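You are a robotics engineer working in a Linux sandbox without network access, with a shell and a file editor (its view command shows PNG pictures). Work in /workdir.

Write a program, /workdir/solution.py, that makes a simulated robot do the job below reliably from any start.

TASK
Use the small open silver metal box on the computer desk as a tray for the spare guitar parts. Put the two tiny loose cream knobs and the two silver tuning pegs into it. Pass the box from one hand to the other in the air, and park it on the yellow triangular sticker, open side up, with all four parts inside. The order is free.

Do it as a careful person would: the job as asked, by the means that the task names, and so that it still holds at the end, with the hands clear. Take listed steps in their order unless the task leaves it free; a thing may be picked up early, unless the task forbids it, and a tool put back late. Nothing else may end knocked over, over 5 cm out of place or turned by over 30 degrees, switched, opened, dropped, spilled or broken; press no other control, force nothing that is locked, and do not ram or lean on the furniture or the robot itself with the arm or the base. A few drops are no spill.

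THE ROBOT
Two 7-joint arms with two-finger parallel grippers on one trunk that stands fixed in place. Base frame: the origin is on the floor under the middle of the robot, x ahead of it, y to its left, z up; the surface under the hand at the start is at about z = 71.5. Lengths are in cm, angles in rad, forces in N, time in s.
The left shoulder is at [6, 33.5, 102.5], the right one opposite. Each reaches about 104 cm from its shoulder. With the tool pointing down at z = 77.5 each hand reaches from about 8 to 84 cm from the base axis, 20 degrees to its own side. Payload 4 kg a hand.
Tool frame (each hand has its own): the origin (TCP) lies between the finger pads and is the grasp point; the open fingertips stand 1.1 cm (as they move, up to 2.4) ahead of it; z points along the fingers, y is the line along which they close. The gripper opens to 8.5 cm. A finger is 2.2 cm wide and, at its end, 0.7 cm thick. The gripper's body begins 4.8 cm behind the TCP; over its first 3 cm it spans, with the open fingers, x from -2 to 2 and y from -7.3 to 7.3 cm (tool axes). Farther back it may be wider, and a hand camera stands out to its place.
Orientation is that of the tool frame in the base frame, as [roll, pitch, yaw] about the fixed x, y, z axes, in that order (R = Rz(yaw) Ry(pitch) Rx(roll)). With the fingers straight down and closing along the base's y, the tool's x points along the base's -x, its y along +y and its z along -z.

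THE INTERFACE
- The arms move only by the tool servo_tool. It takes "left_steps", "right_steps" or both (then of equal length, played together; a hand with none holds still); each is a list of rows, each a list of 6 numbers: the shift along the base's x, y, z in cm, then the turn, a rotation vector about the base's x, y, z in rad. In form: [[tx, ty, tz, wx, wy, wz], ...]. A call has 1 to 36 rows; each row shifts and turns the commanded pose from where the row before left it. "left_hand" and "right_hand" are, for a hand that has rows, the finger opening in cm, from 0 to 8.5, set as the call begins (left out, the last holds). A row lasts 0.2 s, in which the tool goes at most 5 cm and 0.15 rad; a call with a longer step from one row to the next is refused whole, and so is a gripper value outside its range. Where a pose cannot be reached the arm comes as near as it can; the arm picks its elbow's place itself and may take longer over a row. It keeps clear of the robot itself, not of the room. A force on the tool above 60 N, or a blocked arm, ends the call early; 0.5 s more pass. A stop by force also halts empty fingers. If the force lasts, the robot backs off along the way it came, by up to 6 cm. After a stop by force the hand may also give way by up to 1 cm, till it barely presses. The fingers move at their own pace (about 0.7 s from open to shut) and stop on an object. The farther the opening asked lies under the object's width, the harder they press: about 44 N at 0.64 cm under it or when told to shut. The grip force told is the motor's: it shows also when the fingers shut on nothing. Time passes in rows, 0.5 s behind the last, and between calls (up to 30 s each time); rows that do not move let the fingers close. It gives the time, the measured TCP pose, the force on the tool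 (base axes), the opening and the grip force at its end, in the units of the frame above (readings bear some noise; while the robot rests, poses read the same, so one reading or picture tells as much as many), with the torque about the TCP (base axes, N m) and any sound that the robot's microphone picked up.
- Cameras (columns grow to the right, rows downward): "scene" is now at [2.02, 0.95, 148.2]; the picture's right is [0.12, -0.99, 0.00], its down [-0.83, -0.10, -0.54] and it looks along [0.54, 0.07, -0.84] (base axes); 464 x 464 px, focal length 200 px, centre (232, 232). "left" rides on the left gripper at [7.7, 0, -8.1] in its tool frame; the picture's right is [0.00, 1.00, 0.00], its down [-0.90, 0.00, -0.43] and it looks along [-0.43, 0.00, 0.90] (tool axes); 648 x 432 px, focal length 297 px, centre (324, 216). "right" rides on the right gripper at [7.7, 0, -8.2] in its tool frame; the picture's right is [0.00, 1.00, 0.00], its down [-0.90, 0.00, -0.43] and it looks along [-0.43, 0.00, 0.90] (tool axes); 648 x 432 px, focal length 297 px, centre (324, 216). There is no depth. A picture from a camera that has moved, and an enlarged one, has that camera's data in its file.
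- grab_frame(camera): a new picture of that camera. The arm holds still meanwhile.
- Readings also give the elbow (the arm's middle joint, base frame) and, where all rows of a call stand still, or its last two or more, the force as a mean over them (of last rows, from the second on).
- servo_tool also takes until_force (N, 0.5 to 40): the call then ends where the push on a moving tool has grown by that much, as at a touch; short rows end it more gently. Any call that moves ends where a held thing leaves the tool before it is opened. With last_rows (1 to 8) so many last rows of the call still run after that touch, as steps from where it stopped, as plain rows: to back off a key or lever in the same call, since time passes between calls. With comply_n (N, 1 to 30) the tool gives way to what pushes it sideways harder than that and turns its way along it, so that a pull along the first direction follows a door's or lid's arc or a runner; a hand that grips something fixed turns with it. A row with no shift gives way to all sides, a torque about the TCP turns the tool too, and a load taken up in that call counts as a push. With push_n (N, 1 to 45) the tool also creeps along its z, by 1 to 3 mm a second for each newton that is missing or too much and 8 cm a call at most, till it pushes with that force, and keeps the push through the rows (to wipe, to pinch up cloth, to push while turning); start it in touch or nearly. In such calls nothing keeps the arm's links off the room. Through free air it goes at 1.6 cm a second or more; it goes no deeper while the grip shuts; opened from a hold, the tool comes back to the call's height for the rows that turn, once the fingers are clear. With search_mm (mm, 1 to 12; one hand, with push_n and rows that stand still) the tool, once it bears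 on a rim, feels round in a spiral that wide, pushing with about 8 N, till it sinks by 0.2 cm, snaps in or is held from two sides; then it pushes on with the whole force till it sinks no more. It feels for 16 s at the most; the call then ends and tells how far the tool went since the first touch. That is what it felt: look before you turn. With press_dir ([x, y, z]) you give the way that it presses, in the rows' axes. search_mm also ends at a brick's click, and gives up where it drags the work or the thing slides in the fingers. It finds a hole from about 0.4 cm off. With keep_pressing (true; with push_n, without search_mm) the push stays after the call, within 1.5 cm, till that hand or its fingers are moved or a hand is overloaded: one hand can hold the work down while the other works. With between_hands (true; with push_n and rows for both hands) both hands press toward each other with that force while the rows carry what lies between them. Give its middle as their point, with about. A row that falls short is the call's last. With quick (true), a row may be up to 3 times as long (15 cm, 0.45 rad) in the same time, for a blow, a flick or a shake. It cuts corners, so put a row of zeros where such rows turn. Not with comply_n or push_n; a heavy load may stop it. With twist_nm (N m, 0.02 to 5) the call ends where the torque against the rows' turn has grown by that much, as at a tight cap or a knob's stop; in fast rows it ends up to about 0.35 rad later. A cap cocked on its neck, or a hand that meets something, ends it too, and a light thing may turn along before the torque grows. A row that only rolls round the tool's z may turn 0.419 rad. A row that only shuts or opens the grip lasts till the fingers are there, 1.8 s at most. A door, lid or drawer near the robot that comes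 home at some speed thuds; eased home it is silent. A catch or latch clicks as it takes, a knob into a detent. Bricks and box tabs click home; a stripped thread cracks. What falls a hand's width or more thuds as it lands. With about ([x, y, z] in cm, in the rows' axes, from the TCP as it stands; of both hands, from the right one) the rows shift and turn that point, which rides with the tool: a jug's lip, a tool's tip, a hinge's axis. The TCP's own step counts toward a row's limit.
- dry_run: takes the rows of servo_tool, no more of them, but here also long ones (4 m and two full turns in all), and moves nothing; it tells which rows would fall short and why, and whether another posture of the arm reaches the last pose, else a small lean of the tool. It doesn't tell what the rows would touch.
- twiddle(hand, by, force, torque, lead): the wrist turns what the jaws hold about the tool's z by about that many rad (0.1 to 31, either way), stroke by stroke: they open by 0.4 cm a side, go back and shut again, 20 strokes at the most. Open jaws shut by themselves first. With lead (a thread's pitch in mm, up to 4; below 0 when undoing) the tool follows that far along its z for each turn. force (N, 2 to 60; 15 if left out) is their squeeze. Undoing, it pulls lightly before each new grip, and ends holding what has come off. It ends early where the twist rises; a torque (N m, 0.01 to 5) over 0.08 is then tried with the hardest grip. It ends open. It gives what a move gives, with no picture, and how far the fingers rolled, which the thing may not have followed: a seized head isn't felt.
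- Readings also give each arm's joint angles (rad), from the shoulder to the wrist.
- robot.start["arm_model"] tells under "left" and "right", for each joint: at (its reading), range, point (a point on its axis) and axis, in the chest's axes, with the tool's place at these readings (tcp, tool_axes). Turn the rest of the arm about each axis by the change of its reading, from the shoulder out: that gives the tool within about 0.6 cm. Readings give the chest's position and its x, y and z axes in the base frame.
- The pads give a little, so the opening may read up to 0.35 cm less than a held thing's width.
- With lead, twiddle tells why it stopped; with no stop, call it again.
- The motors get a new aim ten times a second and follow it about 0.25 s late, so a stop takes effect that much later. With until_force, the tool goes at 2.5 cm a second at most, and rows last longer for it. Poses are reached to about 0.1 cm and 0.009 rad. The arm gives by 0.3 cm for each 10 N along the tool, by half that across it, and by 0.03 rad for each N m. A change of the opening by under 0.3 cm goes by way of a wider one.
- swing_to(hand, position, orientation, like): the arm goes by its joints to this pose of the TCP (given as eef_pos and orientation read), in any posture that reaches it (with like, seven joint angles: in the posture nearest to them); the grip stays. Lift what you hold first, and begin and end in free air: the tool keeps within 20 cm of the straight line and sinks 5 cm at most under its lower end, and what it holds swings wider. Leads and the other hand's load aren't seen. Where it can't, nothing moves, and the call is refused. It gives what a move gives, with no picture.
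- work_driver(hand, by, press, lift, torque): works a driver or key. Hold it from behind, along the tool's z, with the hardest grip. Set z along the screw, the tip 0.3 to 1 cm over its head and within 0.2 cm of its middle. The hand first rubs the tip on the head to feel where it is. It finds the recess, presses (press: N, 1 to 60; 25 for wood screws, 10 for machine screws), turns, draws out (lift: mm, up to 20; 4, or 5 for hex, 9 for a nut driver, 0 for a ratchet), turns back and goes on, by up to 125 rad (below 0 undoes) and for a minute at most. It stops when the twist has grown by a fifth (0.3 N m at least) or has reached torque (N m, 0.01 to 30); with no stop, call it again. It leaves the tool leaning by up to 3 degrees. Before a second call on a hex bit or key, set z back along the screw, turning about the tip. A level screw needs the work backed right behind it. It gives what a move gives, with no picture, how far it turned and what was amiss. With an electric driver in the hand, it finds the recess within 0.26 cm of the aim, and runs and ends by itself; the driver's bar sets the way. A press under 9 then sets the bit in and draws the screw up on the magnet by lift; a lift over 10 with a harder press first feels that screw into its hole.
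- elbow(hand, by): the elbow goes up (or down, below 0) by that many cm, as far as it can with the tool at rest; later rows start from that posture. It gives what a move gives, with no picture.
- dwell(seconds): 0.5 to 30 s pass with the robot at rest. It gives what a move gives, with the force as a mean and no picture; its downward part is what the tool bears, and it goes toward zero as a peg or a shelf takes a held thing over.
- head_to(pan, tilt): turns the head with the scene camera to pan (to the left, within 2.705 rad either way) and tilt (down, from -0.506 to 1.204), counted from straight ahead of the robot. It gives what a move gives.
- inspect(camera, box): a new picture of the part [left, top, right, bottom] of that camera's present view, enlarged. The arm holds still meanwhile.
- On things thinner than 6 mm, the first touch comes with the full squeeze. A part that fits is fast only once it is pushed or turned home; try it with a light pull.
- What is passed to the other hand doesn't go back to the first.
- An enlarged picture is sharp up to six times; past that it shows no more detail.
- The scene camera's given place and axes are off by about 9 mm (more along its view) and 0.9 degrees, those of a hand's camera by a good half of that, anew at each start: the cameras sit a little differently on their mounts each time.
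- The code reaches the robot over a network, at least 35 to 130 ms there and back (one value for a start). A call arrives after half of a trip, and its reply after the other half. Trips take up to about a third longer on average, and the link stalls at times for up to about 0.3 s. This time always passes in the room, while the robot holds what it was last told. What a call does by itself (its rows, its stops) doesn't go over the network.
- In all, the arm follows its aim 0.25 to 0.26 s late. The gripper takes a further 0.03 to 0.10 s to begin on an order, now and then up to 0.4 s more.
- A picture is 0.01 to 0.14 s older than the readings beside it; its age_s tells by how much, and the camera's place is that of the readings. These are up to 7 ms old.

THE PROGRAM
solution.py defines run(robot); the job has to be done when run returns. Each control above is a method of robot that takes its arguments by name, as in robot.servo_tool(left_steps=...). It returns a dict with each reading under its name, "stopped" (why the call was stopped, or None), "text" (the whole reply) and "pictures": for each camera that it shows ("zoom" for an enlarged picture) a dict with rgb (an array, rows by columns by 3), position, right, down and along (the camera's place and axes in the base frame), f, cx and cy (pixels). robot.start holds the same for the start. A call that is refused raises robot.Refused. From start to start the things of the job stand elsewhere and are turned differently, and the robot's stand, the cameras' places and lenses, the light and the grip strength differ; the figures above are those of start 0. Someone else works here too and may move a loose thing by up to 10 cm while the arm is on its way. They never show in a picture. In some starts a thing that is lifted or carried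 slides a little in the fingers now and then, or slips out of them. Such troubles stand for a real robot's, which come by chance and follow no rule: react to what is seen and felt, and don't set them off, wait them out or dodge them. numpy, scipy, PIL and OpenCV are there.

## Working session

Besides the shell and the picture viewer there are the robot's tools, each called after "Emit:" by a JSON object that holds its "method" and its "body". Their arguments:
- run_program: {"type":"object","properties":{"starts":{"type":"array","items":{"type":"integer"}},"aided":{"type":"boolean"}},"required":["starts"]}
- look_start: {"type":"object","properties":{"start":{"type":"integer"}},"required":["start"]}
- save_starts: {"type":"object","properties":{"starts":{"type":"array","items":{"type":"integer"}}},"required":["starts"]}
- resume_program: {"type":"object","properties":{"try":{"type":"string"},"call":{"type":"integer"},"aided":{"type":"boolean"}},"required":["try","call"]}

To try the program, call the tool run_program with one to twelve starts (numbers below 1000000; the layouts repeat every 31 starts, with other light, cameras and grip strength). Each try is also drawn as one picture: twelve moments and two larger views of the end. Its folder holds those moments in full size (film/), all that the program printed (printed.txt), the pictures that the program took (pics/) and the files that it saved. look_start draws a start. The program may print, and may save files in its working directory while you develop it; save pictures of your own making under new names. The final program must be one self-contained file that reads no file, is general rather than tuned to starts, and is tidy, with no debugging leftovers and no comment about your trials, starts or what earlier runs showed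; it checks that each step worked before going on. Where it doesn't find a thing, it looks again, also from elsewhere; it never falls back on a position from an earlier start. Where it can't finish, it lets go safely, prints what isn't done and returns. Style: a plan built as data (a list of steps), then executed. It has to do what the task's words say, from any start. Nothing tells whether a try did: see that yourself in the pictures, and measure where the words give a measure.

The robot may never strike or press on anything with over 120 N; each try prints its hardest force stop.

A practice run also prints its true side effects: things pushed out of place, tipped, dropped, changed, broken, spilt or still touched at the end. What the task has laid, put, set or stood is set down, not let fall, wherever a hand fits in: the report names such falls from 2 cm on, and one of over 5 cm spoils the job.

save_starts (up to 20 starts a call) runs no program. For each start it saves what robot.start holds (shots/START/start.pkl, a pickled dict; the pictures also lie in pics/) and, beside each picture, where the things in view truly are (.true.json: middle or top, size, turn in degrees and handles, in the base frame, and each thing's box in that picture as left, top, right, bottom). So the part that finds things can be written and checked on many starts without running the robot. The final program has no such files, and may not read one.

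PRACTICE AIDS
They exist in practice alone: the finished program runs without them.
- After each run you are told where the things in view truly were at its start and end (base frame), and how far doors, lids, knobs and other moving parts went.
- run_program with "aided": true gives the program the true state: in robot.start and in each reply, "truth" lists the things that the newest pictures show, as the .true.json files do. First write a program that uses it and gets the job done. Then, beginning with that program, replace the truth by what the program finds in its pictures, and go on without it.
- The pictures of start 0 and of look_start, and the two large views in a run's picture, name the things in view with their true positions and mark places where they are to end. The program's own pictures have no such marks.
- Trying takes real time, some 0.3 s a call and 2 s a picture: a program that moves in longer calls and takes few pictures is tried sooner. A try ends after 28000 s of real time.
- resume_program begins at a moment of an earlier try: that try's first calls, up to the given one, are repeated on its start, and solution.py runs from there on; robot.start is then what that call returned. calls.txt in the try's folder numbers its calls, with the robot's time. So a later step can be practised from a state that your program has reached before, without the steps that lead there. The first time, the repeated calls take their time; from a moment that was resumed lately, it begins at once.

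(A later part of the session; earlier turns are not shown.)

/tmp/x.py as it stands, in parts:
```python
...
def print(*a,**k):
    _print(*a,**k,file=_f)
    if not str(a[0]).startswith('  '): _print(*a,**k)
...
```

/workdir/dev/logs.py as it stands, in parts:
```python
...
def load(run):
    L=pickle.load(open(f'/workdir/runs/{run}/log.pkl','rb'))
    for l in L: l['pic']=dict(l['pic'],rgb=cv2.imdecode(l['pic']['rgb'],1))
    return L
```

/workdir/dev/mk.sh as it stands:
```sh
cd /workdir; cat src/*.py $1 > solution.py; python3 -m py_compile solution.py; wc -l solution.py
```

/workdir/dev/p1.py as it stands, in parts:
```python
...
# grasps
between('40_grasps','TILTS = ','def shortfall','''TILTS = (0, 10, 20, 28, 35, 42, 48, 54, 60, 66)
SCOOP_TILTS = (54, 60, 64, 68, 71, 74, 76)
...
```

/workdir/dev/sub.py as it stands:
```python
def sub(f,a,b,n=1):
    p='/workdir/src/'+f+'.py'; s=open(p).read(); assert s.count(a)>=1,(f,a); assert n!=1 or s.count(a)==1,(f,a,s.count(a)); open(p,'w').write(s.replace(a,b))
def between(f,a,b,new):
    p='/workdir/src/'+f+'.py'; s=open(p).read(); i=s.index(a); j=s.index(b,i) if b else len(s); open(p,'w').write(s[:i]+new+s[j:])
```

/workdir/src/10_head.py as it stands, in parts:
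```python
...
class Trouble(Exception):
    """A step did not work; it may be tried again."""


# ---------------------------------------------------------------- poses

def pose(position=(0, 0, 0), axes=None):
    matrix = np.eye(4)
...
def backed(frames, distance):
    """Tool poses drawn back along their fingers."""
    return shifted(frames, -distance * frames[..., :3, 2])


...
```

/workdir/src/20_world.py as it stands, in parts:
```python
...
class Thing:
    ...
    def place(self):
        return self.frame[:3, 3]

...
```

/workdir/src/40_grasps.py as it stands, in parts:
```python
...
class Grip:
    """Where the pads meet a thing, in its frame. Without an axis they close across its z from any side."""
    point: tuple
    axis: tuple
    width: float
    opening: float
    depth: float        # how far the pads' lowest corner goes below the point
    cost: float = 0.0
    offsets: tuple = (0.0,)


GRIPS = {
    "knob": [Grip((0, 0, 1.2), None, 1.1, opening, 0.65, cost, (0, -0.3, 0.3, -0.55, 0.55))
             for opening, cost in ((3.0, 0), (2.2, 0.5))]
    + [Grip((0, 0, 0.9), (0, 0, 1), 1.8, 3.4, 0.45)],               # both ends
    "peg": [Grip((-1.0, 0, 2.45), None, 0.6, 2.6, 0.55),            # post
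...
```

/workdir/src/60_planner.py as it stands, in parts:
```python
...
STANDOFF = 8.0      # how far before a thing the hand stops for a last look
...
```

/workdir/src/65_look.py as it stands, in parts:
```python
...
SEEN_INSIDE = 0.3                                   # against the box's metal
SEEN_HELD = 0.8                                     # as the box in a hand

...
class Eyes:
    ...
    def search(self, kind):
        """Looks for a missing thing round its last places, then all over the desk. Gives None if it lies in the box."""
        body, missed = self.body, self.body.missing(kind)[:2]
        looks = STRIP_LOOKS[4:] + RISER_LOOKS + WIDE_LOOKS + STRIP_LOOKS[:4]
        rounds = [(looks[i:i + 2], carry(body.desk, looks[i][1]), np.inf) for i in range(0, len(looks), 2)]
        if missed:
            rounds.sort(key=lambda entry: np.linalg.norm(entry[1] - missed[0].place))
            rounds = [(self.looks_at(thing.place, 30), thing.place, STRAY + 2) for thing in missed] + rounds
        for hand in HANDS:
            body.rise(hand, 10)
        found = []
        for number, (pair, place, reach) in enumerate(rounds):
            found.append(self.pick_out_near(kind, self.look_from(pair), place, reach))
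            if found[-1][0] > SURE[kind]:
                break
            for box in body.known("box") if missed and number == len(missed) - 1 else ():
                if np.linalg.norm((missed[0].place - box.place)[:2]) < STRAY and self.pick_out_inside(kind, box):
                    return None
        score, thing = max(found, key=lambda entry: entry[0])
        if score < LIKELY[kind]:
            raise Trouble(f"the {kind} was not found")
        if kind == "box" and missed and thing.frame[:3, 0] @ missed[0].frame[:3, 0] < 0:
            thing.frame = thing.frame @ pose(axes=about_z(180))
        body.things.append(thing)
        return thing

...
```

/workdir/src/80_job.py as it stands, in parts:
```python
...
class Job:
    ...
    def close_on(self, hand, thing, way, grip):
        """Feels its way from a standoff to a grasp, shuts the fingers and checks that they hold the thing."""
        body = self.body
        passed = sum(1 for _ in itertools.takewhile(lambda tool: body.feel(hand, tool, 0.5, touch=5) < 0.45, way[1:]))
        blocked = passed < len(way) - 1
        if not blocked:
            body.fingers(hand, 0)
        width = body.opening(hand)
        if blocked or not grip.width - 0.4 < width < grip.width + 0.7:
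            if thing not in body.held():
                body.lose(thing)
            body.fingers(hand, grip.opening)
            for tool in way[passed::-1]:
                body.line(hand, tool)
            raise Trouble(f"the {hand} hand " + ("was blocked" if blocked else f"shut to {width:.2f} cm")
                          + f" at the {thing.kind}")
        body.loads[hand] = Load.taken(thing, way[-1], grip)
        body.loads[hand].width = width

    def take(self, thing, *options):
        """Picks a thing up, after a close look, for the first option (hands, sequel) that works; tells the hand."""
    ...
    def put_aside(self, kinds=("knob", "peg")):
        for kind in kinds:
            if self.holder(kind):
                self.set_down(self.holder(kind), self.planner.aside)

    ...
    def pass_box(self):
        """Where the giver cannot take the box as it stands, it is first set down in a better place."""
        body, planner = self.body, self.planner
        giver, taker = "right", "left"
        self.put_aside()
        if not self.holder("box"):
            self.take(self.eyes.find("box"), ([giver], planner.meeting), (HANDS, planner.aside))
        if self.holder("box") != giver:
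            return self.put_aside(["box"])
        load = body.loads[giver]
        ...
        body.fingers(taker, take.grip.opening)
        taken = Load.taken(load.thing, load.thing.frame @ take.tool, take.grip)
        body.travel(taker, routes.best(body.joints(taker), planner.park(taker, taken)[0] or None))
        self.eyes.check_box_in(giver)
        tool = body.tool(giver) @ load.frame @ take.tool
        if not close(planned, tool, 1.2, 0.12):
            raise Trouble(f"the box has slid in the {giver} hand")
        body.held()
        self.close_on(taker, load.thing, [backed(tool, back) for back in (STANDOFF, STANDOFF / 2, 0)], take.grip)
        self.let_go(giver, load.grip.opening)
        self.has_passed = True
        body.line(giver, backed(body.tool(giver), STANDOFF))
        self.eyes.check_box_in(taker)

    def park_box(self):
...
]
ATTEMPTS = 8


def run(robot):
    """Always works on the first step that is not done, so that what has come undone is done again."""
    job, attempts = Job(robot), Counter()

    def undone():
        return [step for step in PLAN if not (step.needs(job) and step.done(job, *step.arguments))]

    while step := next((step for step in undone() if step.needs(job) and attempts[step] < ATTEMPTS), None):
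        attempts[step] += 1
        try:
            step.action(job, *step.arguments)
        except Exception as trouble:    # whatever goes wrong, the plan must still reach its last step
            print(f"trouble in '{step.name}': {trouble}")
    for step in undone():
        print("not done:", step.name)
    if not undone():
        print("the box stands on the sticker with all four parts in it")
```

```bash
cd /workdir; grep -n "slipped" -B22 -A6 runs/022_start123/trace.txt | cut -c1-190 | head -90; grep -n "CLEAR_GROUND\|^DESK_TOP\|^def ground" -A8 src/20_world.py | head -80
```

```text
63-  check #70 [1.03, 1.2] knob True [ 30.37 -74.3    9.9 ]  0s
64-    #71 t190.0 servo r [ 28.79 -70.01  15.64] az-70 t48 w3.04 F0.8  
65-    #72 t192.4 servo r [ 29.77 -72.98  12.88] az-70 t48 w3.04 F0.8  
66-    #73 t193.8 servo r [ 29.78 -72.96  12.93] az-70 t48 w1.0 F1.3  
67-    #74 t194.8 servo r [ 29.9  -72.78  13.73] az-70 t48 w1.0 F0.6  
68-    #75 t196.3 servo r [ 29.06 -70.96  16.41] az-70 t48 w1.0 F1.2  
69-    #76 t216.6 swing r [ 26.16 -65.37  14.63] az-77 t42 w1.0 F0.6  
70-    #77 t217.9 swing r [ 26.3  -58.87  14.81] az-79 t38 w1.0 F1.0  
71-    #78 t219.7 swing r [ 24.92 -53.76  12.91] az-77 t33 w1.0 F0.6  
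72-    #79 t220.7 swing r [ 23.02 -47.12  10.59] az-74 t25 w1.0 F0.6  
73-    #80 t221.8 swing r [ 20.49 -40.48   8.84] az-70 t18 w1.0 F0.7  
74-    #81 t222.8 swing r [ 17.3  -34.86   7.7 ] az-71 t11 w1.0 F0.8  
75-    #82 t223.9 swing r [ 12.87 -30.33   6.89] az-94 t7 w1.0 F0.7  
76-    #83 t225.5 swing r [  9.05 -27.56   6.61] az-115 t4 w1.0 F0.9  
77-    #84 t229.6 swing r [  7.79 -29.85   6.4 ] az-17 t16 w1.0 F0.7  
78-    #85 t232.0 swing r [  8.47 -25.64   6.33] az15 t26 w1.0 F1.1  
79-    #86 t235.9 swing r [ 10.78 -19.31   7.22] az35 t32 w1.0 F0.8  
80-    #87 t237.3 swing r [ 11.28 -17.02   8.41] az40 t34 w1.0 F0.9  
81-    #88 t239.0 swing r [ 10.5  -11.71  10.6 ] az50 t39 w1.0 F1.1  
82-    #89 t240.2 swing r [ 10.23 -10.7   10.21] az52 t39 w0.01 F1.4 ['thud'] STOP ng left the tool; the commanded pose is now the measured one
83-    #90 t241.8 dwell r [ 10.26 -10.7   10.22] az51 t39 w0.01 F0.8  
84-    #91 t243.0 servo r [ 10.26 -10.7   10.22] az51 t39 w1.03 F1.2  
85:trouble in 'put the first knob into the box': the knob slipped out of the right hand
86-    #92 t246.1 swing r [ 30.27 -26.12  23.44] az15 t51 w1.03 F0.2  
87-    #93 t247.9 swing r [ 31.46 -49.82  25.62] az-23 t51 w1.03 F0.5  
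88-    #94 t250.5 swing r [ 19.2  -77.28  40.15] az-65 t55 w1.03 F0.8  
89-    #95 t253.4 swing r [ -7.91 -90.94  43.07] az-103 t21 w1.03 F0.9  
90-    #96 t255.2 swing r [-13.78 -86.89  42.52] az-59 t0 w1.03 F0.6  
91-    #97 t259.8 swing l [  6.26 -12.36  18.97] az-143 t0 w8.53 F0.7  
--
122-    #149 t369.7 swing r [  3.42 -56.97  24.65] az-25 t15 w8.52 F0.4  
123-    #150 t372.0 swing r [  1.38 -70.19  16.59] az-21 t20 w8.52 F1.2  
124-    #151 t373.3 swing r [  0.35 -72.42  14.68] az-15 t20 w8.52 F0.8  
125-  pick_out #152 [0.37, 0.45, 0.03, 0.24, 0.06, 0.0, 0.07, 0.1, 0.14, 0.44, 0.06, 0.26] knob 0.45 [ 24.4  -61.57   9.29]  2s
126-    #153 t379.6 swing r [  0.69 -62.81  21.74] az-64 t1 w8.52 F0.5  
127-    #154 t380.5 swing r [  1.06 -61.97  22.59] az163 t0 w8.52 F0.6  
128-    #156 t383.6 swing r [  0.73 -63.23  14.6 ] az37 t16 w8.52 F0.8  
129-    #157 t384.8 swing r [  0.61 -62.38  14.33] az45 t22 w8.52 F0.8  
130-  pick_out #163 [0.44, 0.38, 0.0, 0.0, 0.36, 0.37, 0.2, 0.33, 0.12, 0.26] knob 0.44 [ 24.31 -62.45   8.5 ]  4s
131-    #164 t396.2 swing r [  3.56 -64.81   7.87] az-37 t25 w8.52 F0.7  
132-    #165 t398.7 swing r [  6.6  -62.65   9.54] az-25 t40 w8.52 F1.0  
133-    #167 t403.0 swing r [ -1.33 -78.28  11.9 ] az-80 t29 w8.52 F0.5  
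134-    #168 t405.5 swing r [ -8.63 -87.47  23.86] az-112 t27 w8.52 F0.6  
135-    #169 t408.6 swing r [-11.71 -89.88  38.25] az-113 t7 w8.52 F1.0  
136-    #170 t410.1 swing r [-13.82 -86.92  42.54] az-122 t0 w8.52 F0.5  
137-    #171 t413.6 swing l [ 17.97 -24.01  23.76] az119 t0 w8.53 F1.0  
138-  pick_out #176 [0.33, 0.36, 0.35, 0.41, 0.14, 0.32, 0.17, 0.37, 0.06, 0.13, 0.34, 0.16] knob 0.41 [33.7  -1.83  0.79]  3s
139-    #177 t421.2 swing l [-13.84   7.12  40.45] az-90 t0 w8.53 F0.6  
140-    #178 t428.4 swing r [ 17.2  -80.55  34.31] az-4 t15 w8.52 F0.3  
141-    #179 t430.2 swing r [ 20.8  -67.97  25.2 ] az-1 t10 w8.52 F0.2  
142-    #181 t432.9 swing r [ 24.89 -70.55  20.92] az-30 t15 w8.52 F1.0  
143-  pick_out #186 [0.53, 0.51, 0.35, 0.48, 0.35, 0.46, 0.13, 0.28, 0.15, 0.38, 0.41, 0.49, 0.25, 0.52] knob 0.53 [ 24.05 -62.33   8.5 ]  5s
144:trouble in 'find what has slipped out of a hand': the knob was not found
145-    #187 t440.6 swing r [ 24.58 -72.96  24.45] az-29 t10 w8.52 F1.5  
146-  check #189 [1.36, 1.36] knob True [ 29.82 -75.97   9.9 ]  0s
147-    #190 t445.8 servo r [ 24.57 -72.94  24.44] az-29 t10 w3.0 F0.8  
148-    #191 t448.3 swing r [ 26.44 -73.18  20.16] az-39 t28 w3.0 F1.5  
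149-  check #192 [1.34, 1.33] knob True [ 29.83 -75.97   9.9 ]  0s
150-    #193 t451.2 servo r [ 27.95 -74.34  16.63] az-40 t28 w3.0 F1.6  
--
670-    #996 t2207.3 swing l [  6.85 -14.01   9.86] az-87 t0 w0.6 F1.0  
671-  check #997 [1.33, 1.21] box True [  7.65 -10.96   0.1 ]  1s
672-    #998 t2208.9 servo l [  6.85 -14.     9.45] az-87 t0 w0.6 F1.3  
673-    #999 t2211.5 servo l [  6.8  -13.99   4.96] az96 t0 w0.6 F0.7  
674-    #1000 t2212.7 servo l [  6.83 -13.9    4.96] az96 t0 w1.28 F0.3  
675-    #1001 t2214.7 servo l [  6.83 -14.07   9.9 ] az-37 t0 w1.28 F0.2  
676-  check_stowed #1002 [0.47] peg seen=True [-3.26  0.03  0.41]  0s
677-  check #1003 [1.35, 1.22] box True [  7.63 -10.96   0.1 ]  1s
678-    #1004 t2234.1 swing l [ -2.03 -23.31  13.11] az114 t22 w1.28 F0.5  
679-    #1005 t2236.2 swing l [ -4.56 -38.09  12.36] az98 t18 w1.28 F0.4  
680-    #1006 t2238.3 swing l [  1.51 -56.19  12.06] az21 t20 w1.28 F0.6  
681-    #1007 t2239.6 servo l [  1.5  -56.14  12.08] az20 t20 w2.59 F1.1  
682-  check #1008 [0.75, 0.53] peg True [  4.18 -54.05   0.  ]  1s
683-    #1009 t2242.9 servo l [  2.87 -55.55   8.29] az20 t20 w2.59 F1.1  
684-    #1010 t2245.1 servo l [  3.96 -55.2    4.49] az20 t20 w2.59 F1.5  
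685-    #1011 t2246.5 servo l [  3.95 -55.2    4.49] az20 t20 w0.59 F1.2  
686-    #1012 t2247.5 servo l [  3.99 -55.15   5.58] az20 t20 w0.59 F1.1  
687-    #1013 t2248.9 servo l [  2.21 -55.83   8.09] az20 t20 w0.59 F1.2  
688-    #1014 t2266.7 swing l [  5.49 -53.98   7.94] az-7 t41 w0.59 F0.9  
689-    #1015 t2268.8 swing l [  1.46 -49.2    7.81] az-20 t42 w0.59 F0.7  
690-    #1016 t2269.8 swing l [  2.25 -44.68   7.46] az-13 t41 w0.0 F0.6  
691-    #1017 t2271.0 servo l [  2.25 -44.68   7.46] az-13 t41 w0.62 F1.2  
692:trouble in 'put the second peg into the box': the peg slipped out of the left hand
693-    #1018 t2272.0 servo l [  2.45 -44.68   9.92] az-13 t41 w0.62 F1.7  
694-    #1019 t2274.9 swing l [  7.08 -30.65   5.72] az9 t34 w0.62 F0.5  
695-    #1020 t2278.2 swing l [ 20.16 -16.9   18.1 ] az10 t32 w0.62 F0.8  
696-    #1021 t2282.9 swing l [-13.85   7.1   40.53] az22 t0 w0.62 F1.0  
697-    #1022 t2289.2 swing r [  2.09 -51.88  21.96] az121 t1 w8.47 F0.4  
698-    #1023 t2290.6 swing r [ -0.02 -46.74  18.97] az-172 t0 w8.47 F0.7  
78:DESK_TOP = block((0, DESK_DEPTH), (-DESK_WIDTH, 0), (-30, 0))
79-RISER = block((20.5, 52), (-93.5, -56.3), (6.5, RISER_TOP))
80-MONITOR_FOOT = block((-3.6, 12.6), (5.8, 23.8), (RISER_TOP, FOOT_TOP)).within(MONITOR)
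81-KEY_TOPS = pose((27.1, -33.3, 2.72), Rotation.from_euler("xyz", (0.15, -3.9, 2), degrees=True).as_matrix())
82-KEYBOARD = [part.within(KEY_TOPS) for part in (
83-    block((-9.6, 9.5), (-23, 23), (-4, -0.9)),
84-    block((-6.4, 2.8), (-20.6, 20.6), (-1, 0)), block((2.8, 5), (-12.5, 20.6), (-1, 0)))]
85-SUPPORTS = [DESK_TOP, drum(*STAND_FOOT[:2], (0, 1.3), STAND_FOOT[2]), *KEYBOARD, RISER, MONITOR_FOOT]
86-FURNITURE = SUPPORTS + [
--
111:CLEAR_GROUND = [block((2, 16.5), (-68, -2), (-1, 0)), block((2, 30), (-68, -58), (-1, 0)),
112-                block((21, 32), (-79, -58), (RISER_TOP - 1, RISER_TOP))]
113-TRUNK = [
114-    block((-14, 18.5), (-44, 44), (80, 89.6)),
115-    rod((-2, 0, 0), (-2, 0, 140), 5),
116-    rod((0, 0, 146), (0, 0, 152), 9),
117-    rod((6, 33, 90), (6, 33, 101), 5),
118-    rod((6, -33, 90), (6, -33, 101), 5),
119-]
--
122:def ground(points):
123-    """The points (desk frame) set onto the highest surface over them on which a thing can lie."""
124-    points = np.array(points, float) * (1, 1, 0)
125-    for solid in SUPPORTS:
126-        normal, top = solid.frame[:3, 2], carry(solid.frame, solid.half[2] * UP)
127-        on_top = points + ((top - points) @ normal / normal[2])[..., None] * UP
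128-        over = Obstacles([solid]).distance(on_top) < 0.01
129-        points[over] = on_top[over]
130-    return points
```

```bash
cd /workdir; cat > /tmp/sl.py <<'E'
import re,glob,numpy as np
for f in sorted(glob.glob('runs/*/trace.txt')):
    L=open(f).read().split('\n')
    for i,l in enumerate(L):
        m=re.search(r'the (\w+) slipped out of the (\w+)',l)
        if not m: continue
        kind=m.group(1)
        mv=[x for x in L[max(0,i-6):i] if x.startswith('    #')]
        k=next((j for j,x in enumerate(mv) if re.search(r' w0\.0',x) or 'STOP' in x),len(mv)-1)
        def P(x):
            g=re.search(r't([\d.]+) (\w+) \w \[([^\]]*)\] az(-?\d+) t(\d+)',x); return float(g[1]),g[2],np.array(g[3].split(),float),int(g[4]),int(g[5])
        try: t0,_,p0,_,_=P(mv[k-1]); t1,c,p1,az,ti=P(mv[k])
        except Exception: continue
        tip=p1+2.2*np.array([np.sin(np.radians(ti))*np.cos(np.radians(az)),np.sin(np.radians(ti))*np.sin(np.radians(az)),-np.cos(np.radians(ti))])
        fd=None
        for x in L[i+1:i+120]:
            if 'trouble' in x: fd=x[-30:]; break
            g=re.search(r'(?:check|pick_out) #\d+ \[[^\]]*\] '+kind+r' (?:True )?(?:([\d.]+) )?\[([^\]]*)\]',x)
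            if g and (g[1] is None or float(g[1])>{'knob':.9,'peg':.48,'box':.8}[kind]): fd=np.array(g[2].split(),float); break
            if 'pick_out_inside' in x and 'True' in x: fd='inside'; break
        np.set_printoptions(precision=1,suppress=True)
        print(f[5:-10],kind,c,'from',p0,'to',p1,f'dt{t1-t0:.1f} az{az} t{ti}','thud' if any('thud' in x for x in mv) else '','->',fd if not isinstance(fd,np.ndarray) else f'{fd} d={fd[:2]-tip[:2]}')
E
python3 /tmp/sl.py
```

```text
009_start31 knob swing from [ 19.5 -39.5   9.2] to [ 15.6 -32.1   8.7] dt1.3 az-77 t16  -> [ 11.2 -30.7   0. ] d=[-4.5  2. ]
009_start31 peg swing from [  8.7 -26.    8.9] to [  9.  -21.1   8.2] dt2.2 az-18 t9  ->  pose is now the measured one)
009_start39 peg servo from [  7.9 -26.4   4.4] to [  8.  -26.5   8.8] dt2.0 az-170 t0  ->  pose is now the measured one)
009_start39 peg servo from [  6.7 -23.8   4.2] to [  6.8 -23.7   8.8] dt1.8 az-30 t0  ->  pose is now the measured one)
009_start43 peg swing from [ 11.2 -17.4   8.9] to [ 10.  -12.5   9.7] dt2.1 az-36 t6  ->  pose is now the measured one)
009_start51 knob swing from [ 32.2 -55.   13.9] to [ 30.9 -45.   12.2] dt1.3 az-32 t32  -> [ 29.8 -76.1   9.9] d=[ -2.1 -30.5]
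013_start38 knob swing from [  5.5 -24.8   5.6] to [ 19.1 -28.8  13.3] dt1.4 az-51 t28 thud -> [ 23.9 -26.1   3.4] d=[4.2 3.6]
014_start38 knob swing from [  6.9 -26.6   5.5] to [ 12.9 -28.2   7.4] dt1.1 az-157 t0  -> [  3.5 -28.6   0.8] d=[-9.4 -0.4]
014_start38 peg swing from [ 17.9 -49.6   8.1] to [ 15.8 -43.6   7.5] dt4.1 az-139 t23  -> [ 16.8 -43.    0. ] d=[1.7 1.1]
014_start38 peg swing from [ 13.4 -35.    8. ] to [ 13.3 -34.9   7.9] dt1.2 az-154 t16  -> [ 11.3 -35.9   0. ] d=[-1.5 -0.7]
018_start38 knob swing from [  5.  -26.3   5.3] to [  5.9 -27.1   5.4] dt1.5 az-44 t11  -> [  3.2 -25.9   0. ] d=[-2.9  1.5]
021_start102 knob swing from [ 18.3 -39.    8.7] to [ 15.6 -35.3   8. ] dt1.1 az-163 t9  -> [ 10.9 -34.4   0. ] d=[-4.4  0.9]
021_start102 peg swing from [  6.2 -58.4   7.9] to [  3.7 -54.1   7.1] dt3.3 az-5 t33  -> [  8.7 -53.1   0.9] d=[3.8 1. ]
021_start103 box swing from [ 10.  -25.8   7.4] to [  5.7 -24.8   6.5] dt6.6 az-9 t7  -> [  8.4 -25.1   0. ] d=[ 2.5 -0.3]
021_start112 knob swing from [ 26.4 -66.8  16.5] to [ 26.  -60.2  14.8] dt1.3 az-82 t39  -> [ 31.5 -65.1   8.5] d=[ 5.3 -3.5]
021_start112 peg servo from [ 11.7 -18.5   4.4] to [ 11.8 -18.4   8.7] dt2.1 az10 t1  -> [ 11.7 -18.8   0. ] d=[-0.1 -0.3]
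022_start120 peg servo from [  6.5 -35.4   5.5] to [  6.3 -34.7   6.3] dt1.2 az-69 t20  -> [  6.2 -35.6   0. ] d=[-0.3 -0.2]
022_start123 knob swing from [ 10.5 -11.7  10.6] to [ 10.2 -10.7  10.2] dt1.2 az52 t39 thud ->  hand': the knob was not found
022_start123 peg swing from [  1.5 -49.2   7.8] to [  2.2 -44.7   7.5] dt1.0 az-13 t41  -> [  2.2 -45.2   0. ] d=[-1.5 -0.2]
```

```bash
cd /workdir; sed -n 91,112p runs/022_start123/trace.txt | cut -c1-200; sed -n 1,77p src/20_world.py | grep -n "" | sed -n 55,77p; grep -n "knob" src/20_world.py | head -20
```

```text
    #97 t259.8 swing l [  6.26 -12.36  18.97] az-143 t0 w8.53 F0.7  
    #99 t263.8 swing l [ 3.49 -5.54 17.77] az-32 t10 w8.53 F0.0  
  pick_out #104 [0.15, 0.15, 0.31, 0.36, 0.25, 0.28, 0.19, 0.3, 0.19, 0.3] knob 0.36 [ 21.14 -20.08   2.18]  5s
    #105 t272.8 swing l [  6.07 -11.88  11.8 ] az8 t0 w8.53 F0.8  
    #108 t276.6 swing l [ 4.39 -9.07 11.3 ] az-29 t10 w8.53 F0.5  
  pick_out_inside #110 [0.21, 0.17, 0.1, 0.11, 0.06, 0.28, 0.12, 0.14] knob False 5s
    #111 t284.2 swing l [  8.93 -14.01  19.72] az179 t15 w8.53 F0.9  
    #113 t288.9 swing l [  4.63 -21.39  15.06] az44 t5 w8.53 F0.3  
  pick_out #119 [0.29, 0.43, 0.17, 0.4, 0.28, 0.71, 0.2, 0.43, 0.14, 0.22] knob 0.71 [ 29.33 -24.31   3.65]  4s
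    #120 t297.7 swing l [ 28.88 -24.03  12.89] az89 t0 w8.53 F0.5  
    #122 t304.4 swing l [ 22.32 -27.59  10.49] az-138 t9 w8.53 F1.3  
    #123 t310.5 swing l [ 25.84 -23.45  11.6 ] az-72 t8 w8.53 F0.6  
    #124 t312.7 swing l [ 27.77 -21.35  12.62] az-50 t10 w8.53 F1.2  
  pick_out #126 [0.15, 0.3] knob 0.30 [ 30.09 -23.29   3.72]  1s
    #127 t316.8 swing l [17.61 -6.02 17.22] az-27 t0 w8.53 F0.7  
    #129 t322.7 swing l [  1.15 -33.5   10.45] az-30 t30 w8.53 F0.5  
  pick_out #130 [0.0, 0.0, 0.0, 0.0, 0.28, 0.23, 0.1, 0.27, 0.19, 0.27] knob 0.28 [36.77 -0.66  0.  ]  1s
    #131 t327.9 swing l [ -3.03 -30.08  13.77] az-10 t25 w8.53 F0.7  
    #133 t332.6 swing l [  3.31 -27.18  13.51] az-64 t12 w8.53 F0.4  
    #134 t333.9 swing l [  4.94 -21.27  15.07] az-51 t5 w8.53 F1.5  
  pick_out #135 [0.06, 0.15, 0.18, 0.37, 0.2, 0.28, 0.08, 0.2, 0.38, 0.29] knob 0.38 [ 30.48 -27.44   2.89]  2s
    #136 t342.2 swing l [-13.8    7.14  40.49] az-152 t0 w8.53 F0.5  
55:    def clearance(self, frames, balls):
56:        """The least gap of balls (rows of x, y, z, radius) that ride on each of the frames."""
57:        return (self.distance(carry(frames, balls[:, :3])) - balls[:, 3]).min(-1)
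58:
59:    def hide(self, points, eye):
60:        """Which of the points cannot be seen from the eye."""
61:        ways, lengths = unit(eye - points), np.linalg.norm(eye - points, axis=-1)
62:        gone, hidden = np.full(lengths.shape, 0.3), np.zeros(lengths.shape, bool)
63:        for _ in range(40):
64:            going = ~hidden & (gone < lengths - 4)
65:            if not going.any():
66:                break
67:            room = self.distance(points[going] + gone[going, None] * ways[going])
68:            hidden[going] = room < 0.05
69:            gone[going] += np.maximum(room, 0.4)
70:        return hidden
71:
72:
73:# The furniture, in the desk frame. The monitor frame lies under the front of the square screen.
74:DESK_DEPTH, DESK_WIDTH, DESK_HEIGHT = 50.0, 94.0, 71.5
75:RISER_TOP, FOOT_TOP = 8.5, 9.9
76:STAND_FOOT = (8.0, -79.7, 8.0)
77:MONITOR = pose((26.4, -83.4, 0), about_z(-36))
147:    "knob": [drum(0, 0, (0, 0.33), 0.75), drum(0, 0, (0.5, 1.8), 0.54, 0.17)],
```

```bash
cd /workdir; cat > /tmp/e.py <<'E'
exec(open('/workdir/dev/sub.py').read())
sub('40_grasps','''    offsets: tuple = (0.0,)

''','''    offsets: tuple = (0.0,)

    def fits(self, width):
        """Whether fingers that have shut to this width hold the thing as planned."""
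        return max(self.width - 0.4, self.width / 2) < width < self.width + 0.7

''')
sub('80_job','if blocked or not grip.width - 0.4 < width < grip.width + 0.7:','if blocked or not grip.fits(width):')
sub('80_job','''        self.close_on(taker, load.thing, [backed(tool, back) for back in (STANDOFF, STANDOFF / 2, 0)], take.grip)
''','''        try:
            self.close_on(taker, load.thing, [backed(tool, back) for back in (STANDOFF, STANDOFF / 2, 0)], take.grip)
        except Trouble:
            self.put_aside(["box"])
            raise
''')
sub('80_job','''"""Where the giver cannot take the box as it stands, it is first set down in a better place."""''','''"""Where the box is badly placed for the giver, or badly held for the taker, it is set down and taken anew."""''')
sub('65_look','SEEN_HELD = 0.8  ','SEEN_HELD = 0.65 ')
sub('10_head','''    """A step did not work; it may be tried again."""
''','''    """A step did not work; it may be tried again."""


class NotFound(Trouble):
    """A search of the whole desk came to nothing."""
''')
sub('65_look','raise Trouble(f"the {kind} was not found")','raise NotFound(f"the {kind} was not found")')
sub('80_job','''            print(f"trouble in '{step.name}': {trouble}")
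''','''            print(f"trouble in '{step.name}': {trouble}")
            attempts[step] += 2 * isinstance(trouble, NotFound)
''')
sub('80_job','ATTEMPTS = 8\n','ATTEMPTS = 8        # for each step; a search that finds nothing counts as three\n')
E
python3 /tmp/e.py; sh dev/mk.sh; python3 dev/lint.py; sh dev/mk.sh dev/trace.py; grep -n "SEEN_HELD =" src/65_look.py; sed -n '/#5[0-9] /,$p' runs/022_start122/trace.txt | sed -n 1,75p | cut -c1-170
```

```text
2252 solution.py
unused top ['run']
unused def run
attrs never read set()
blank runs []
2317 solution.py
22:SEEN_HELD = 0.65                                    # as the box in a hand
    #50 t131.1 servo l [ 11.95 -14.01   8.67] az-134 t10 w8.52 F0.6  
    #51 t132.6 servo l [ 11.93 -14.01   8.7 ] az-136 t11 w6.61 F2.3  
    #52 t134.0 servo r [  6.66 -19.34   9.17] az45 t35 w8.51 F0.7  
    #53 t135.9 servo r [  3.33 -22.63  15.72] az45 t35 w8.51 F0.9  
  check_box_in #54 [1.2] box moved[-1.44  0.    0.02]  0s
    #55 t140.4 swing r [  6.47 -20.03  24.27] az39 t43 w8.51 F0.5  
    #56 t142.0 swing r [ 15.5  -24.51  35.34] az26 t54 w8.51 F0.6  
    #57 t144.1 swing r [ 25.65 -51.53  32.8 ] az-16 t56 w8.51 F0.4  
    #58 t147.2 swing r [ 12.29 -87.18  42.5 ] az-74 t55 w8.51 F0.6  
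    #59 t151.3 swing r [-13.74 -87.11  42.51] az179 t0 w8.51 F0.8  
    #60 t156.0 swing l [ 14.97 -18.64  10.71] az-80 t11 w6.61 F1.6  
    #61 t160.7 swing l [ 11.71 -18.68   8.15] az-102 t20 w6.61 F1.3  
    #62 t162.6 swing l [ 10.87 -12.51   6.77] az-110 t20 w6.61 F5.2  
    #63 t164.6 swing l [ 8.02 -6.8   8.5 ] az-122 t24 w6.61 F2.0  
    #64 t165.7 servo l [ 8.29 -7.01  6.83] az-122 t24 w6.61 F7.7  
    #65 t167.9 servo l [ 8.1  -6.98  5.49] az-122 t24 w6.61 F2.2  STOP ose now lies on the row's line, as far along as the tool got
    #66 t169.0 servo l [ 8.01 -6.88  5.4 ] az-122 t24 w6.61 F1.2  STOP ose now lies on the row's line, as far along as the tool got
    #67 t170.2 servo l [ 8.11 -6.91  8.53] az-122 t24 w6.61 F1.3  
    #68 t175.0 swing r [ 10.53 -73.93  38.89] az-79 t30 w8.51 F1.1  
    #69 t176.9 swing r [  7.75 -57.92  29.67] az-86 t27 w8.51 F1.8  
    #70 t178.4 swing r [  0.72 -44.49  26.36] az-103 t16 w8.51 F0.7  
    #71 t180.0 swing r [ -0.2  -28.79  22.66] az-39 t2 w8.51 F0.8  
    #72 t181.8 swing r [  5.26 -20.27  14.6 ] az18 t11 w8.51 F1.5  
    #73 t182.8 swing r [  4.99 -18.51  14.31] az30 t12 w8.51 F0.5  
  check_box_in #75 [0.76] box moved[ 1.78  0.   -0.32]  0s
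trouble in 'park the box on the sticker': the box met something above the desk
    #76 t186.6 swing r [ 17.54 -37.68  30.55] az-22 t28 w8.51 F0.7  
    #77 t190.2 swing r [  3.58 -82.4   42.52] az-86 t24 w8.51 F1.1  
    #78 t193.1 swing r [-13.75 -87.09  42.52] az72 t0 w8.51 F1.6  
    #79 t194.3 swing l [ 8.02 -6.82  8.48] az-122 t24 w6.61 F2.3  
    #80 t195.4 servo l [ 8.09 -6.82  6.54] az-122 t24 w6.61 F2.1  
    #81 t197.4 servo l [ 8.11 -6.86  5.39] az-122 t24 w6.61 F2.1  STOP ose now lies on the row's line, as far along as the tool got
    #82 t198.5 servo l [ 8.1  -6.89  5.4 ] az-122 t24 w6.61 F1.3  STOP ose now lies on the row's line, as far along as the tool got
    #83 t199.7 servo l [ 8.07 -6.92  8.4 ] az-122 t24 w6.61 F2.4  
    #84 t204.0 swing r [  9.05 -78.77  45.29] az-73 t27 w8.51 F0.8  
    #85 t207.3 swing r [ 12.08 -26.29  24.87] az-19 t23 w8.51 F1.1  
    #86 t208.8 swing r [  2.05 -14.55  18.34] az12 t13 w8.51 F0.9  
    #87 t209.8 swing r [  0.07 -11.74  17.41] az29 t12 w8.51 F0.9  
  check_box_in #89 [0.93] box moved[ 1.75 -0.   -0.23]  0s
trouble in 'park the box on the sticker': the box met something above the desk
    #90 t212.8 swing r [  8.15 -22.87  22.14] az-17 t18 w8.51 F0.7  
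    #91 t216.0 swing r [ 14.89 -71.63  43.86] az-65 t33 w8.51 F1.0  
    #92 t218.3 swing r [ -2.14 -85.79  45.46] az-78 t15 w8.51 F0.7  
    #93 t220.3 swing r [-13.71 -87.03  42.48] az38 t0 w8.51 F0.3  
    #94 t222.3 swing l [ 9.19 -8.73  6.42] az-124 t7 w6.61 F1.0  
    #95 t224.0 swing l [ 6.55 -9.35  8.08] az-126 t4 w6.61 F1.3  
    #96 t225.3 servo l [ 6.38 -9.36  5.95] az-119 t4 w6.61 F2.0  
    #97 t228.8 servo l [ 6.62 -9.36  2.97] az-119 t4 w6.61 F0.9  STOP ose now lies on the row's line, as far along as the tool got
    #98 t229.9 servo l [ 6.6  -9.36  2.98] az-119 t4 w6.61 F2.2  STOP ose now lies on the row's line, as far along as the tool got
    #99 t231.3 servo l [ 6.62 -9.35  3.  ] az-119 t4 w8.51 F0.7  
    #100 t233.2 servo l [ 6.84 -8.9  11.02] az-119 t4 w8.51 F1.2  
  check #101 [1.35, 1.35] box True [ 7.97 -7.37  0.1 ]  0s
    #102 t244.2 swing l [-14.09   6.96  40.5 ] az-82 t0 w8.51 F1.0  
    #103 t245.9 servo r [-13.7  -87.04  42.49] az38 t0 w3.0 F1.0  
    #104 t251.6 swing r [ 21.64 -74.04  29.15] az-80 t52 w3.0 F0.7  
    #105 t253.3 swing r [ 27.87 -67.32  18.2 ] az-70 t48 w3.0 F0.5  
  check #106 [1.08, 1.27] knob True [ 30.48 -74.32   9.9 ]  0s
    #107 t256.1 servo r [ 28.96 -70.12  15.5 ] az-70 t48 w3.0 F0.8  
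    #108 t258.4 servo r [ 29.97 -72.97  12.97] az-70 t48 w3.0 F0.8  
    #109 t259.8 servo r [ 29.96 -72.83  13.01] az-69 t48 w0.96 F0.9  
    #110 t260.9 servo r [ 29.93 -72.96  13.83] az-70 t48 w0.96 F0.3  
    #111 t262.5 servo r [ 29.22 -71.03  16.42] az-70 t48 w0.96 F1.0  
    #112 t284.6 swing r [ 26.04 -65.99  14.2 ] az-71 t43 w0.96 F1.6  
    #113 t286.1 swing r [ 28.43 -64.02  14.92] az-64 t43 w0.96 F0.9  
    #114 t287.1 swing r [ 30.04 -58.23  14.44] az-53 t40 w0.96 F0.6  
    #115 t288.1 swing r [ 31.07 -52.11  14.16] az-42 t37 w0.96 F1.4  
    #116 t289.1 swing r [ 30.79 -45.63  13.83] az-30 t35 w0.96 F2.0  
    #117 t290.1 swing r [ 29.93 -39.14  13.77] az-18 t34 w0.96 F0.7  
    #118 t291.2 swing r [ 25.99 -31.59  12.23] az-5 t30 w0.96 F1.6  
    #119 t293.0 swing r [ 18.73 -25.83   8.79] az6 t24 w0.96 F1.2  
    #120 t294.2 swing r [ 14.29 -22.27   6.92] az16 t21 w0.96 F0.5  
    #121 t295.8 swing r [ 11.07 -16.92   6.48] az35 t23 w0.96 F0.4  
    #122 t297.7 swing r [ 12.12 -14.72   7.68] az39 t28 w0.96 F0.7  
    #123 t299.0 swing r [12.61 -9.32 10.67] az48 t36 w0.96 F2.1  
    #124 t300.2 swing r [ 9.46 -5.01  8.8 ] az57 t40 w0.96 F0.3  
```

Emit:
{"method": "run_program", "body": {"starts": [125,126,127,128,129,130,131,132,133,134,135,136]}}

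```text
start 125: the program ran to its end; ended at 1372 s after 604 calls; force stops 0; side effects: amp knob on the floor; picture: runs/023_start125/film.png
truly, at the start (base frame, cm): spare guitar knob middle [70.3, -34.4, 82.3], turned -90.0 degrees; open pedal shell middle [44.1, 1.7, 73.3], turned -14.0 degrees; spare guitar knob middle [69.8, -36.1, 82.3], turned -90.0 degrees; spare tuning peg middle [53.0, 22.8, 73.0], turned -18.0 degrees; spare tuning peg middle [44.5, -10.9, 73.0], turned -100.0 degrees; triangle sticker middle [44.7, 34.7, 71.5], turned -73.0 degrees; microphone boom middle [49.1, -23.3, 95.0], turned to -0.0 degrees (shut 0.0, open 40.0); wireless microphone middle [48.2, -0.4, 91.1], turned -90.0 degrees; guitar pick middle [64.7, -23.0, 80.1], turned 10.0 degrees; square monitor screen middle [76.4, -32.3, 100.8], turned to -0.1 degrees (shut -2.0, open 15.0); guitar pick middle [67.1, -20.1, 80.1], turned -70.0 degrees; microphone stand middle [48.0, -39.7, 88.7], turned -90.0 degrees; headphones middle [80.2, -27.2, 108.7], turned -126.0 degrees; square monitor power button middle [66.4, -43.4, 87.1], slid to -0.0 (shut 0.0, open 0.2); pen cap middle [68.7, -31.8, 80.4], turned -36.0 degrees; guitar pick middle [63.5, -39.8, 80.1], turned -20.0 degrees
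truly, at the end (base frame, cm): open pedal shell middle [43.6, 34.6, 73.4], turned -29.0 degrees; spare guitar knob middle [45.2, 38.2, 72.9], turned 13.0 degrees; spare tuning peg middle [42.0, 31.8, 73.5], turned -46.0 degrees; spare tuning peg middle [44.1, 35.5, 72.8], turned -28.0 degrees; triangle sticker middle [44.7, 34.7, 71.5], turned -73.0 degrees; mug middle [58.0, 60.0, 80.7], turned -90.0 degrees; string packet middle [47.0, 69.0, 76.3], turned -73.0 degrees; control key middle [60.9, 25.9, 73.6], slid to -0.0 (shut 0.0, open 0.3); microphone boom middle [49.1, -23.3, 95.0], turned to -0.0 degrees (shut 0.0, open 40.0); function key middle [61.0, 23.6, 73.6], slid to -0.0 (shut 0.0, open 0.3); shift key middle [62.8, 25.0, 73.7], slid to -0.0 (shut 0.0, open 0.3); alt key middle [61.1, 21.3, 73.6], slid to -0.0 (shut 0.0, open 0.3); caps lock key middle [64.6, 25.5, 73.8], slid to -0.0 (shut 0.0, open 0.3); letter z key middle [62.9, 22.1, 73.7], slid to -0.0 (shut 0.0, open 0.3); letter a key middle [64.7, 23.0, 73.8], slid to -0.0 (shut 0.0, open 0.3); letter x key middle [62.9, 20.2, 73.7], slid to -0.0 (shut 0.0, open 0.3)
truly, parts that move: microphone boom turns from 0 (shut) to 40 (open) degrees: -0 at the start, -0 to -0 on the way, -0 at the end; square monitor screen turns from -2 (shut) to 15 (open) degrees: -0.1 at the start, -0.1 to -0.1 on the way, -0.1 at the end; square monitor power button slides from 0 (shut) to 2 (open) mm: -0 at the start, -0 to -0 on the way, -0 at the end; function key slides from 0 (shut) to 3 (open) mm: -0 at the start, -0 to -0 on the way, -0 at the end; alt key slides from 0 (shut) to 3 (open) mm: -0 at the start, -0 to -0 on the way, -0 at the end; control key slides from 0 (shut) to 3 (open) mm: -0 at the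 start, -0 to -0 on the way, -0 at the end; letter z key slides from 0 (shut) to 3 (open) mm: -0 at the start, -0 to -0 on the way, -0 at the end; shift key slides from 0 (shut) to 3 (open) mm: -0 at the start, -0 to -0 on the way, -0 at the end
trouble in 'put the first knob into the box': the knob slipped out of the right hand
trouble in 'find what has slipped out of a hand': the knob was not found
trouble in 'put the second knob into the box': the knob was not found
trouble in 'put the second knob into the box': the knob was not found
trouble in 'put the second knob into the box': the knob was not found
trouble in 'put the second peg into the box': the left hand shut to 0.00 cm at the peg
trouble in 'put the second peg into the box': the peg slipped out of the right hand
trouble in 'put the second peg into the box': the peg slipped out of the right hand
not done: put the second knob into the box
cpu 360 sim 1371.6

start 126: the program ran to its end; ended at 546 s after 212 calls; force stops 0; side effects: none; picture: runs/023_start126/film.png
truly, at the start (base frame, cm): open pedal shell middle [45.6, 8.1, 73.3], turned 148.0 degrees; spare tuning peg middle [45.5, 28.7, 73.0], turned -96.0 degrees; spare tuning peg middle [48.6, -16.0, 73.0], turned -92.0 degrees; triangle sticker middle [55.1, 33.2, 71.5], turned -90.0 degrees; wireless microphone middle [48.2, -0.4, 91.1], turned -90.0 degrees; microphone stand middle [48.0, -39.7, 88.7], turned -90.0 degrees; microphone boom middle [49.1, -23.3, 95.0], turned to -0.0 degrees (shut 0.0, open 40.0); alt key middle [61.1, 21.3, 73.6], slid to -0.0 (shut 0.0, open 0.3); function key middle [61.0, 23.6, 73.6], slid to -0.0 (shut 0.0, open 0.3); space key middle [61.3, 14.5, 73.5], slid to -0.0 (shut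 0.0, open 0.3); control key middle [60.9, 25.9, 73.6], slid to -0.0 (shut 0.0, open 0.3); letter c key middle [63.0, 18.4, 73.7], slid to -0.0 (shut 0.0, open 0.3); letter x key middle [62.9, 20.3, 73.7], slid to -0.0 (shut 0.0, open 0.3); letter v key middle [63.1, 16.6, 73.7], slid to -0.0 (shut 0.0, open 0.3); letter z key middle [62.9, 22.1, 73.7], slid to -0.0 (shut 0.0, open 0.3); screw clamp middle [40.3, -38.8, 70.5], turned -82.0 degrees
truly, at the end (base frame, cm): spare guitar knob middle [57.4, 35.5, 72.9], turned 14.0 degrees; open pedal shell middle [54.1, 33.3, 73.4], turned 124.0 degrees; spare guitar knob middle [55.6, 34.2, 72.9], turned -14.0 degrees; spare tuning peg middle [51.6, 31.6, 73.5], turned 149.0 degrees; spare tuning peg middle [53.8, 32.7, 73.5], turned 145.0 degrees; triangle sticker middle [55.1, 33.2, 71.5], turned -90.0 degrees; microphone boom middle [49.1, -23.3, 95.0], turned to -0.0 degrees (shut 0.0, open 40.0); microphone stand middle [48.0, -39.7, 88.7], turned -90.0 degrees
truly, parts that move: microphone boom turns from 0 (shut) to 40 (open) degrees: -0 at the start, -0 to -0 on the way, -0 at the end; alt key slides from 0 (shut) to 3 (open) mm: -0 at the start, -0 to -0 on the way, -0 at the end; function key slides from 0 (shut) to 3 (open) mm: -0 at the start, -0 to -0 on the way, -0 at the end; space key slides from 0 (shut) to 3 (open) mm: -0 at the start, -0 to -0 on the way, -0 at the end; control key slides from 0 (shut) to 3 (open) mm: -0 at the start, -0 to -0 on the way, -0 at the end; letter c key slides from 0 (shut) to 3 (open) mm: -0 at the start, -0 to -0 on the way, -0 at the end; letter x key slides from 0 (shut) to 3 (open) mm: -0 at the start, -0 to -0 on the way, -0 at the end; letter v key slides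 from 0 (shut) to 3 (open) mm: -0 at the start, -0 to -0 on the way, -0 at the end
the box stands on the sticker with all four parts in it
cpu 181 sim 545.6

start 127: the program ran to its end; ended at 559 s after 230 calls; force stops 0; side effects: none; picture: runs/023_start127/film.png
truly, at the start (base frame, cm): open pedal shell middle [41.1, 17.3, 73.3], turned 85.0 degrees; spare tuning peg middle [40.3, 5.1, 73.0], turned 109.0 degrees; spare tuning peg middle [40.1, -14.7, 73.0], turned -4.0 degrees; triangle sticker middle [40.4, 33.7, 71.5], turned -119.0 degrees; wireless microphone middle [43.2, -0.4, 91.1], turned -90.0 degrees; space key middle [56.3, 14.5, 73.5], slid to -0.0 (shut 0.0, open 0.3); letter v key middle [58.1, 16.6, 73.7], slid to -0.0 (shut 0.0, open 0.3); letter c key middle [58.0, 18.4, 73.7], slid to -0.0 (shut 0.0, open 0.3); alt key middle [56.1, 21.3, 73.6], slid to -0.0 (shut 0.0, open 0.3); letter b key middle [58.2, 14.8, 73.7], slid to -0.0 (shut 0.0, open 0.3); letter x key middle [57.9, 20.3, 73.7], slid to -0.0 (shut 0.0, open 0.3); letter f key middle [59.9, 17.6, 73.8], slid to -0.0 (shut 0.0, open 0.3); letter n key middle [58.2, 13.0, 73.7], slid to -0.0 (shut 0.0, open 0.3); letter g key middle [59.9, 15.8, 73.8], slid to -0.0 (shut 0.0, open 0.3); letter z key middle [57.9, 22.1, 73.7], slid to -0.0 (shut 0.0, open 0.3); letter d key middle [59.8, 19.4, 73.8], slid to -0.0 (shut 0.0, open 0.3)
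truly, at the end (base frame, cm): spare guitar knob middle [41.0, 38.3, 72.9], turned 16.0 degrees; open pedal shell middle [39.4, 34.6, 73.4], turned -26.0 degrees; spare guitar knob middle [39.9, 36.2, 72.6], turned 57.0 degrees; spare tuning peg middle [37.7, 31.7, 73.5], turned -25.0 degrees; spare tuning peg middle [39.1, 34.2, 73.5], turned 154.0 degrees; triangle sticker middle [40.4, 33.7, 71.5], turned -119.0 degrees; mug middle [53.0, 60.0, 80.7], turned -90.0 degrees; microphone boom middle [44.1, -23.3, 95.0], turned to -0.0 degrees (shut 0.0, open 40.0); string packet middle [42.0, 69.0, 76.3], turned -73.0 degrees; control key middle [55.9, 25.9, 73.6], slid to -0.0 (shut 0.0, open 0.3); function key middle [56.0, 23.6, 73.6], slid to -0.0 (shut 0.0, open 0.3); shift key middle [57.8, 25.0, 73.7], slid to -0.0 (shut 0.0, open 0.3); alt key middle [56.1, 21.3, 73.6], slid to -0.0 (shut 0.0, open 0.3); caps lock key middle [59.6, 25.5, 73.8], slid to -0.0 (shut 0.0, open 0.3); letter z key middle [57.9, 22.1, 73.7], slid to -0.0 (shut 0.0, open 0.3); microphone stand middle [43.0, -39.7, 88.7], turned -90.0 degrees
truly, parts that move: space key slides from 0 (shut) to 3 (open) mm: -0 at the start, -0 to -0 on the way, -0 at the end; letter v key slides from 0 (shut) to 3 (open) mm: -0 at the start, -0 to -0 on the way, -0 at the end; letter c key slides from 0 (shut) to 3 (open) mm: -0 at the start, -0 to -0 on the way, -0 at the end; alt key slides from 0 (shut) to 3 (open) mm: -0 at the start, -0 to -0 on the way, -0 at the end; letter b key slides from 0 (shut) to 3 (open) mm: -0 at the start, -0 to -0 on the way, -0 at the end; letter x key slides from 0 (shut) to 3 (open) mm: -0 at the start, -0 to -0 on the way, -0 at the end; letter f key slides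 from 0 (shut) to 3 (open) mm: -0 at the start, -0 to -0 on the way, -0 at the end; letter n key slides from 0 (shut) to 3 (open) mm: -0 at the start, -0 to -0 on the way, -0 at the end
trouble in 'put the first knob into the box': the knob slipped out of the right hand
trouble in 'put the second knob into the box': the knob slipped out of the right hand
the box stands on the sticker with all four parts in it
cpu 182 sim 559.0

start 128: the program ran to its end; ended at 592 s after 240 calls; force stops 0; side effects: none; picture: runs/023_start128/film.png
truly, at the start (base frame, cm): spare guitar knob middle [90.3, -34.4, 82.3], turned -90.0 degrees; open pedal shell middle [64.0, -1.4, 73.3], turned 1.0 degrees; spare guitar knob middle [89.8, -36.1, 82.3], turned -90.0 degrees; spare tuning peg middle [68.4, 21.9, 73.0], turned 123.0 degrees; spare tuning peg middle [73.1, -13.3, 73.0], turned -144.0 degrees; triangle sticker middle [67.3, 35.5, 71.5], turned 89.0 degrees; microphone boom middle [69.1, -23.3, 95.0], turned to -0.0 degrees (shut 0.0, open 40.0); wireless microphone middle [68.2, -0.4, 91.1], turned -90.0 degrees; microphone stand middle [68.0, -39.7, 88.7], turned -90.0 degrees; screw clamp middle [60.3, -38.8, 70.5], turned -82.0 degrees; guitar pick middle [84.7, -23.0, 80.1], turned 10.0 degrees; clamp screw middle [62.1, -39.0, 64.8], turned to -200.0 degrees (shut -200.0, open 1440.0); guitar pick middle [83.5, -39.8, 80.1], turned -20.0 degrees
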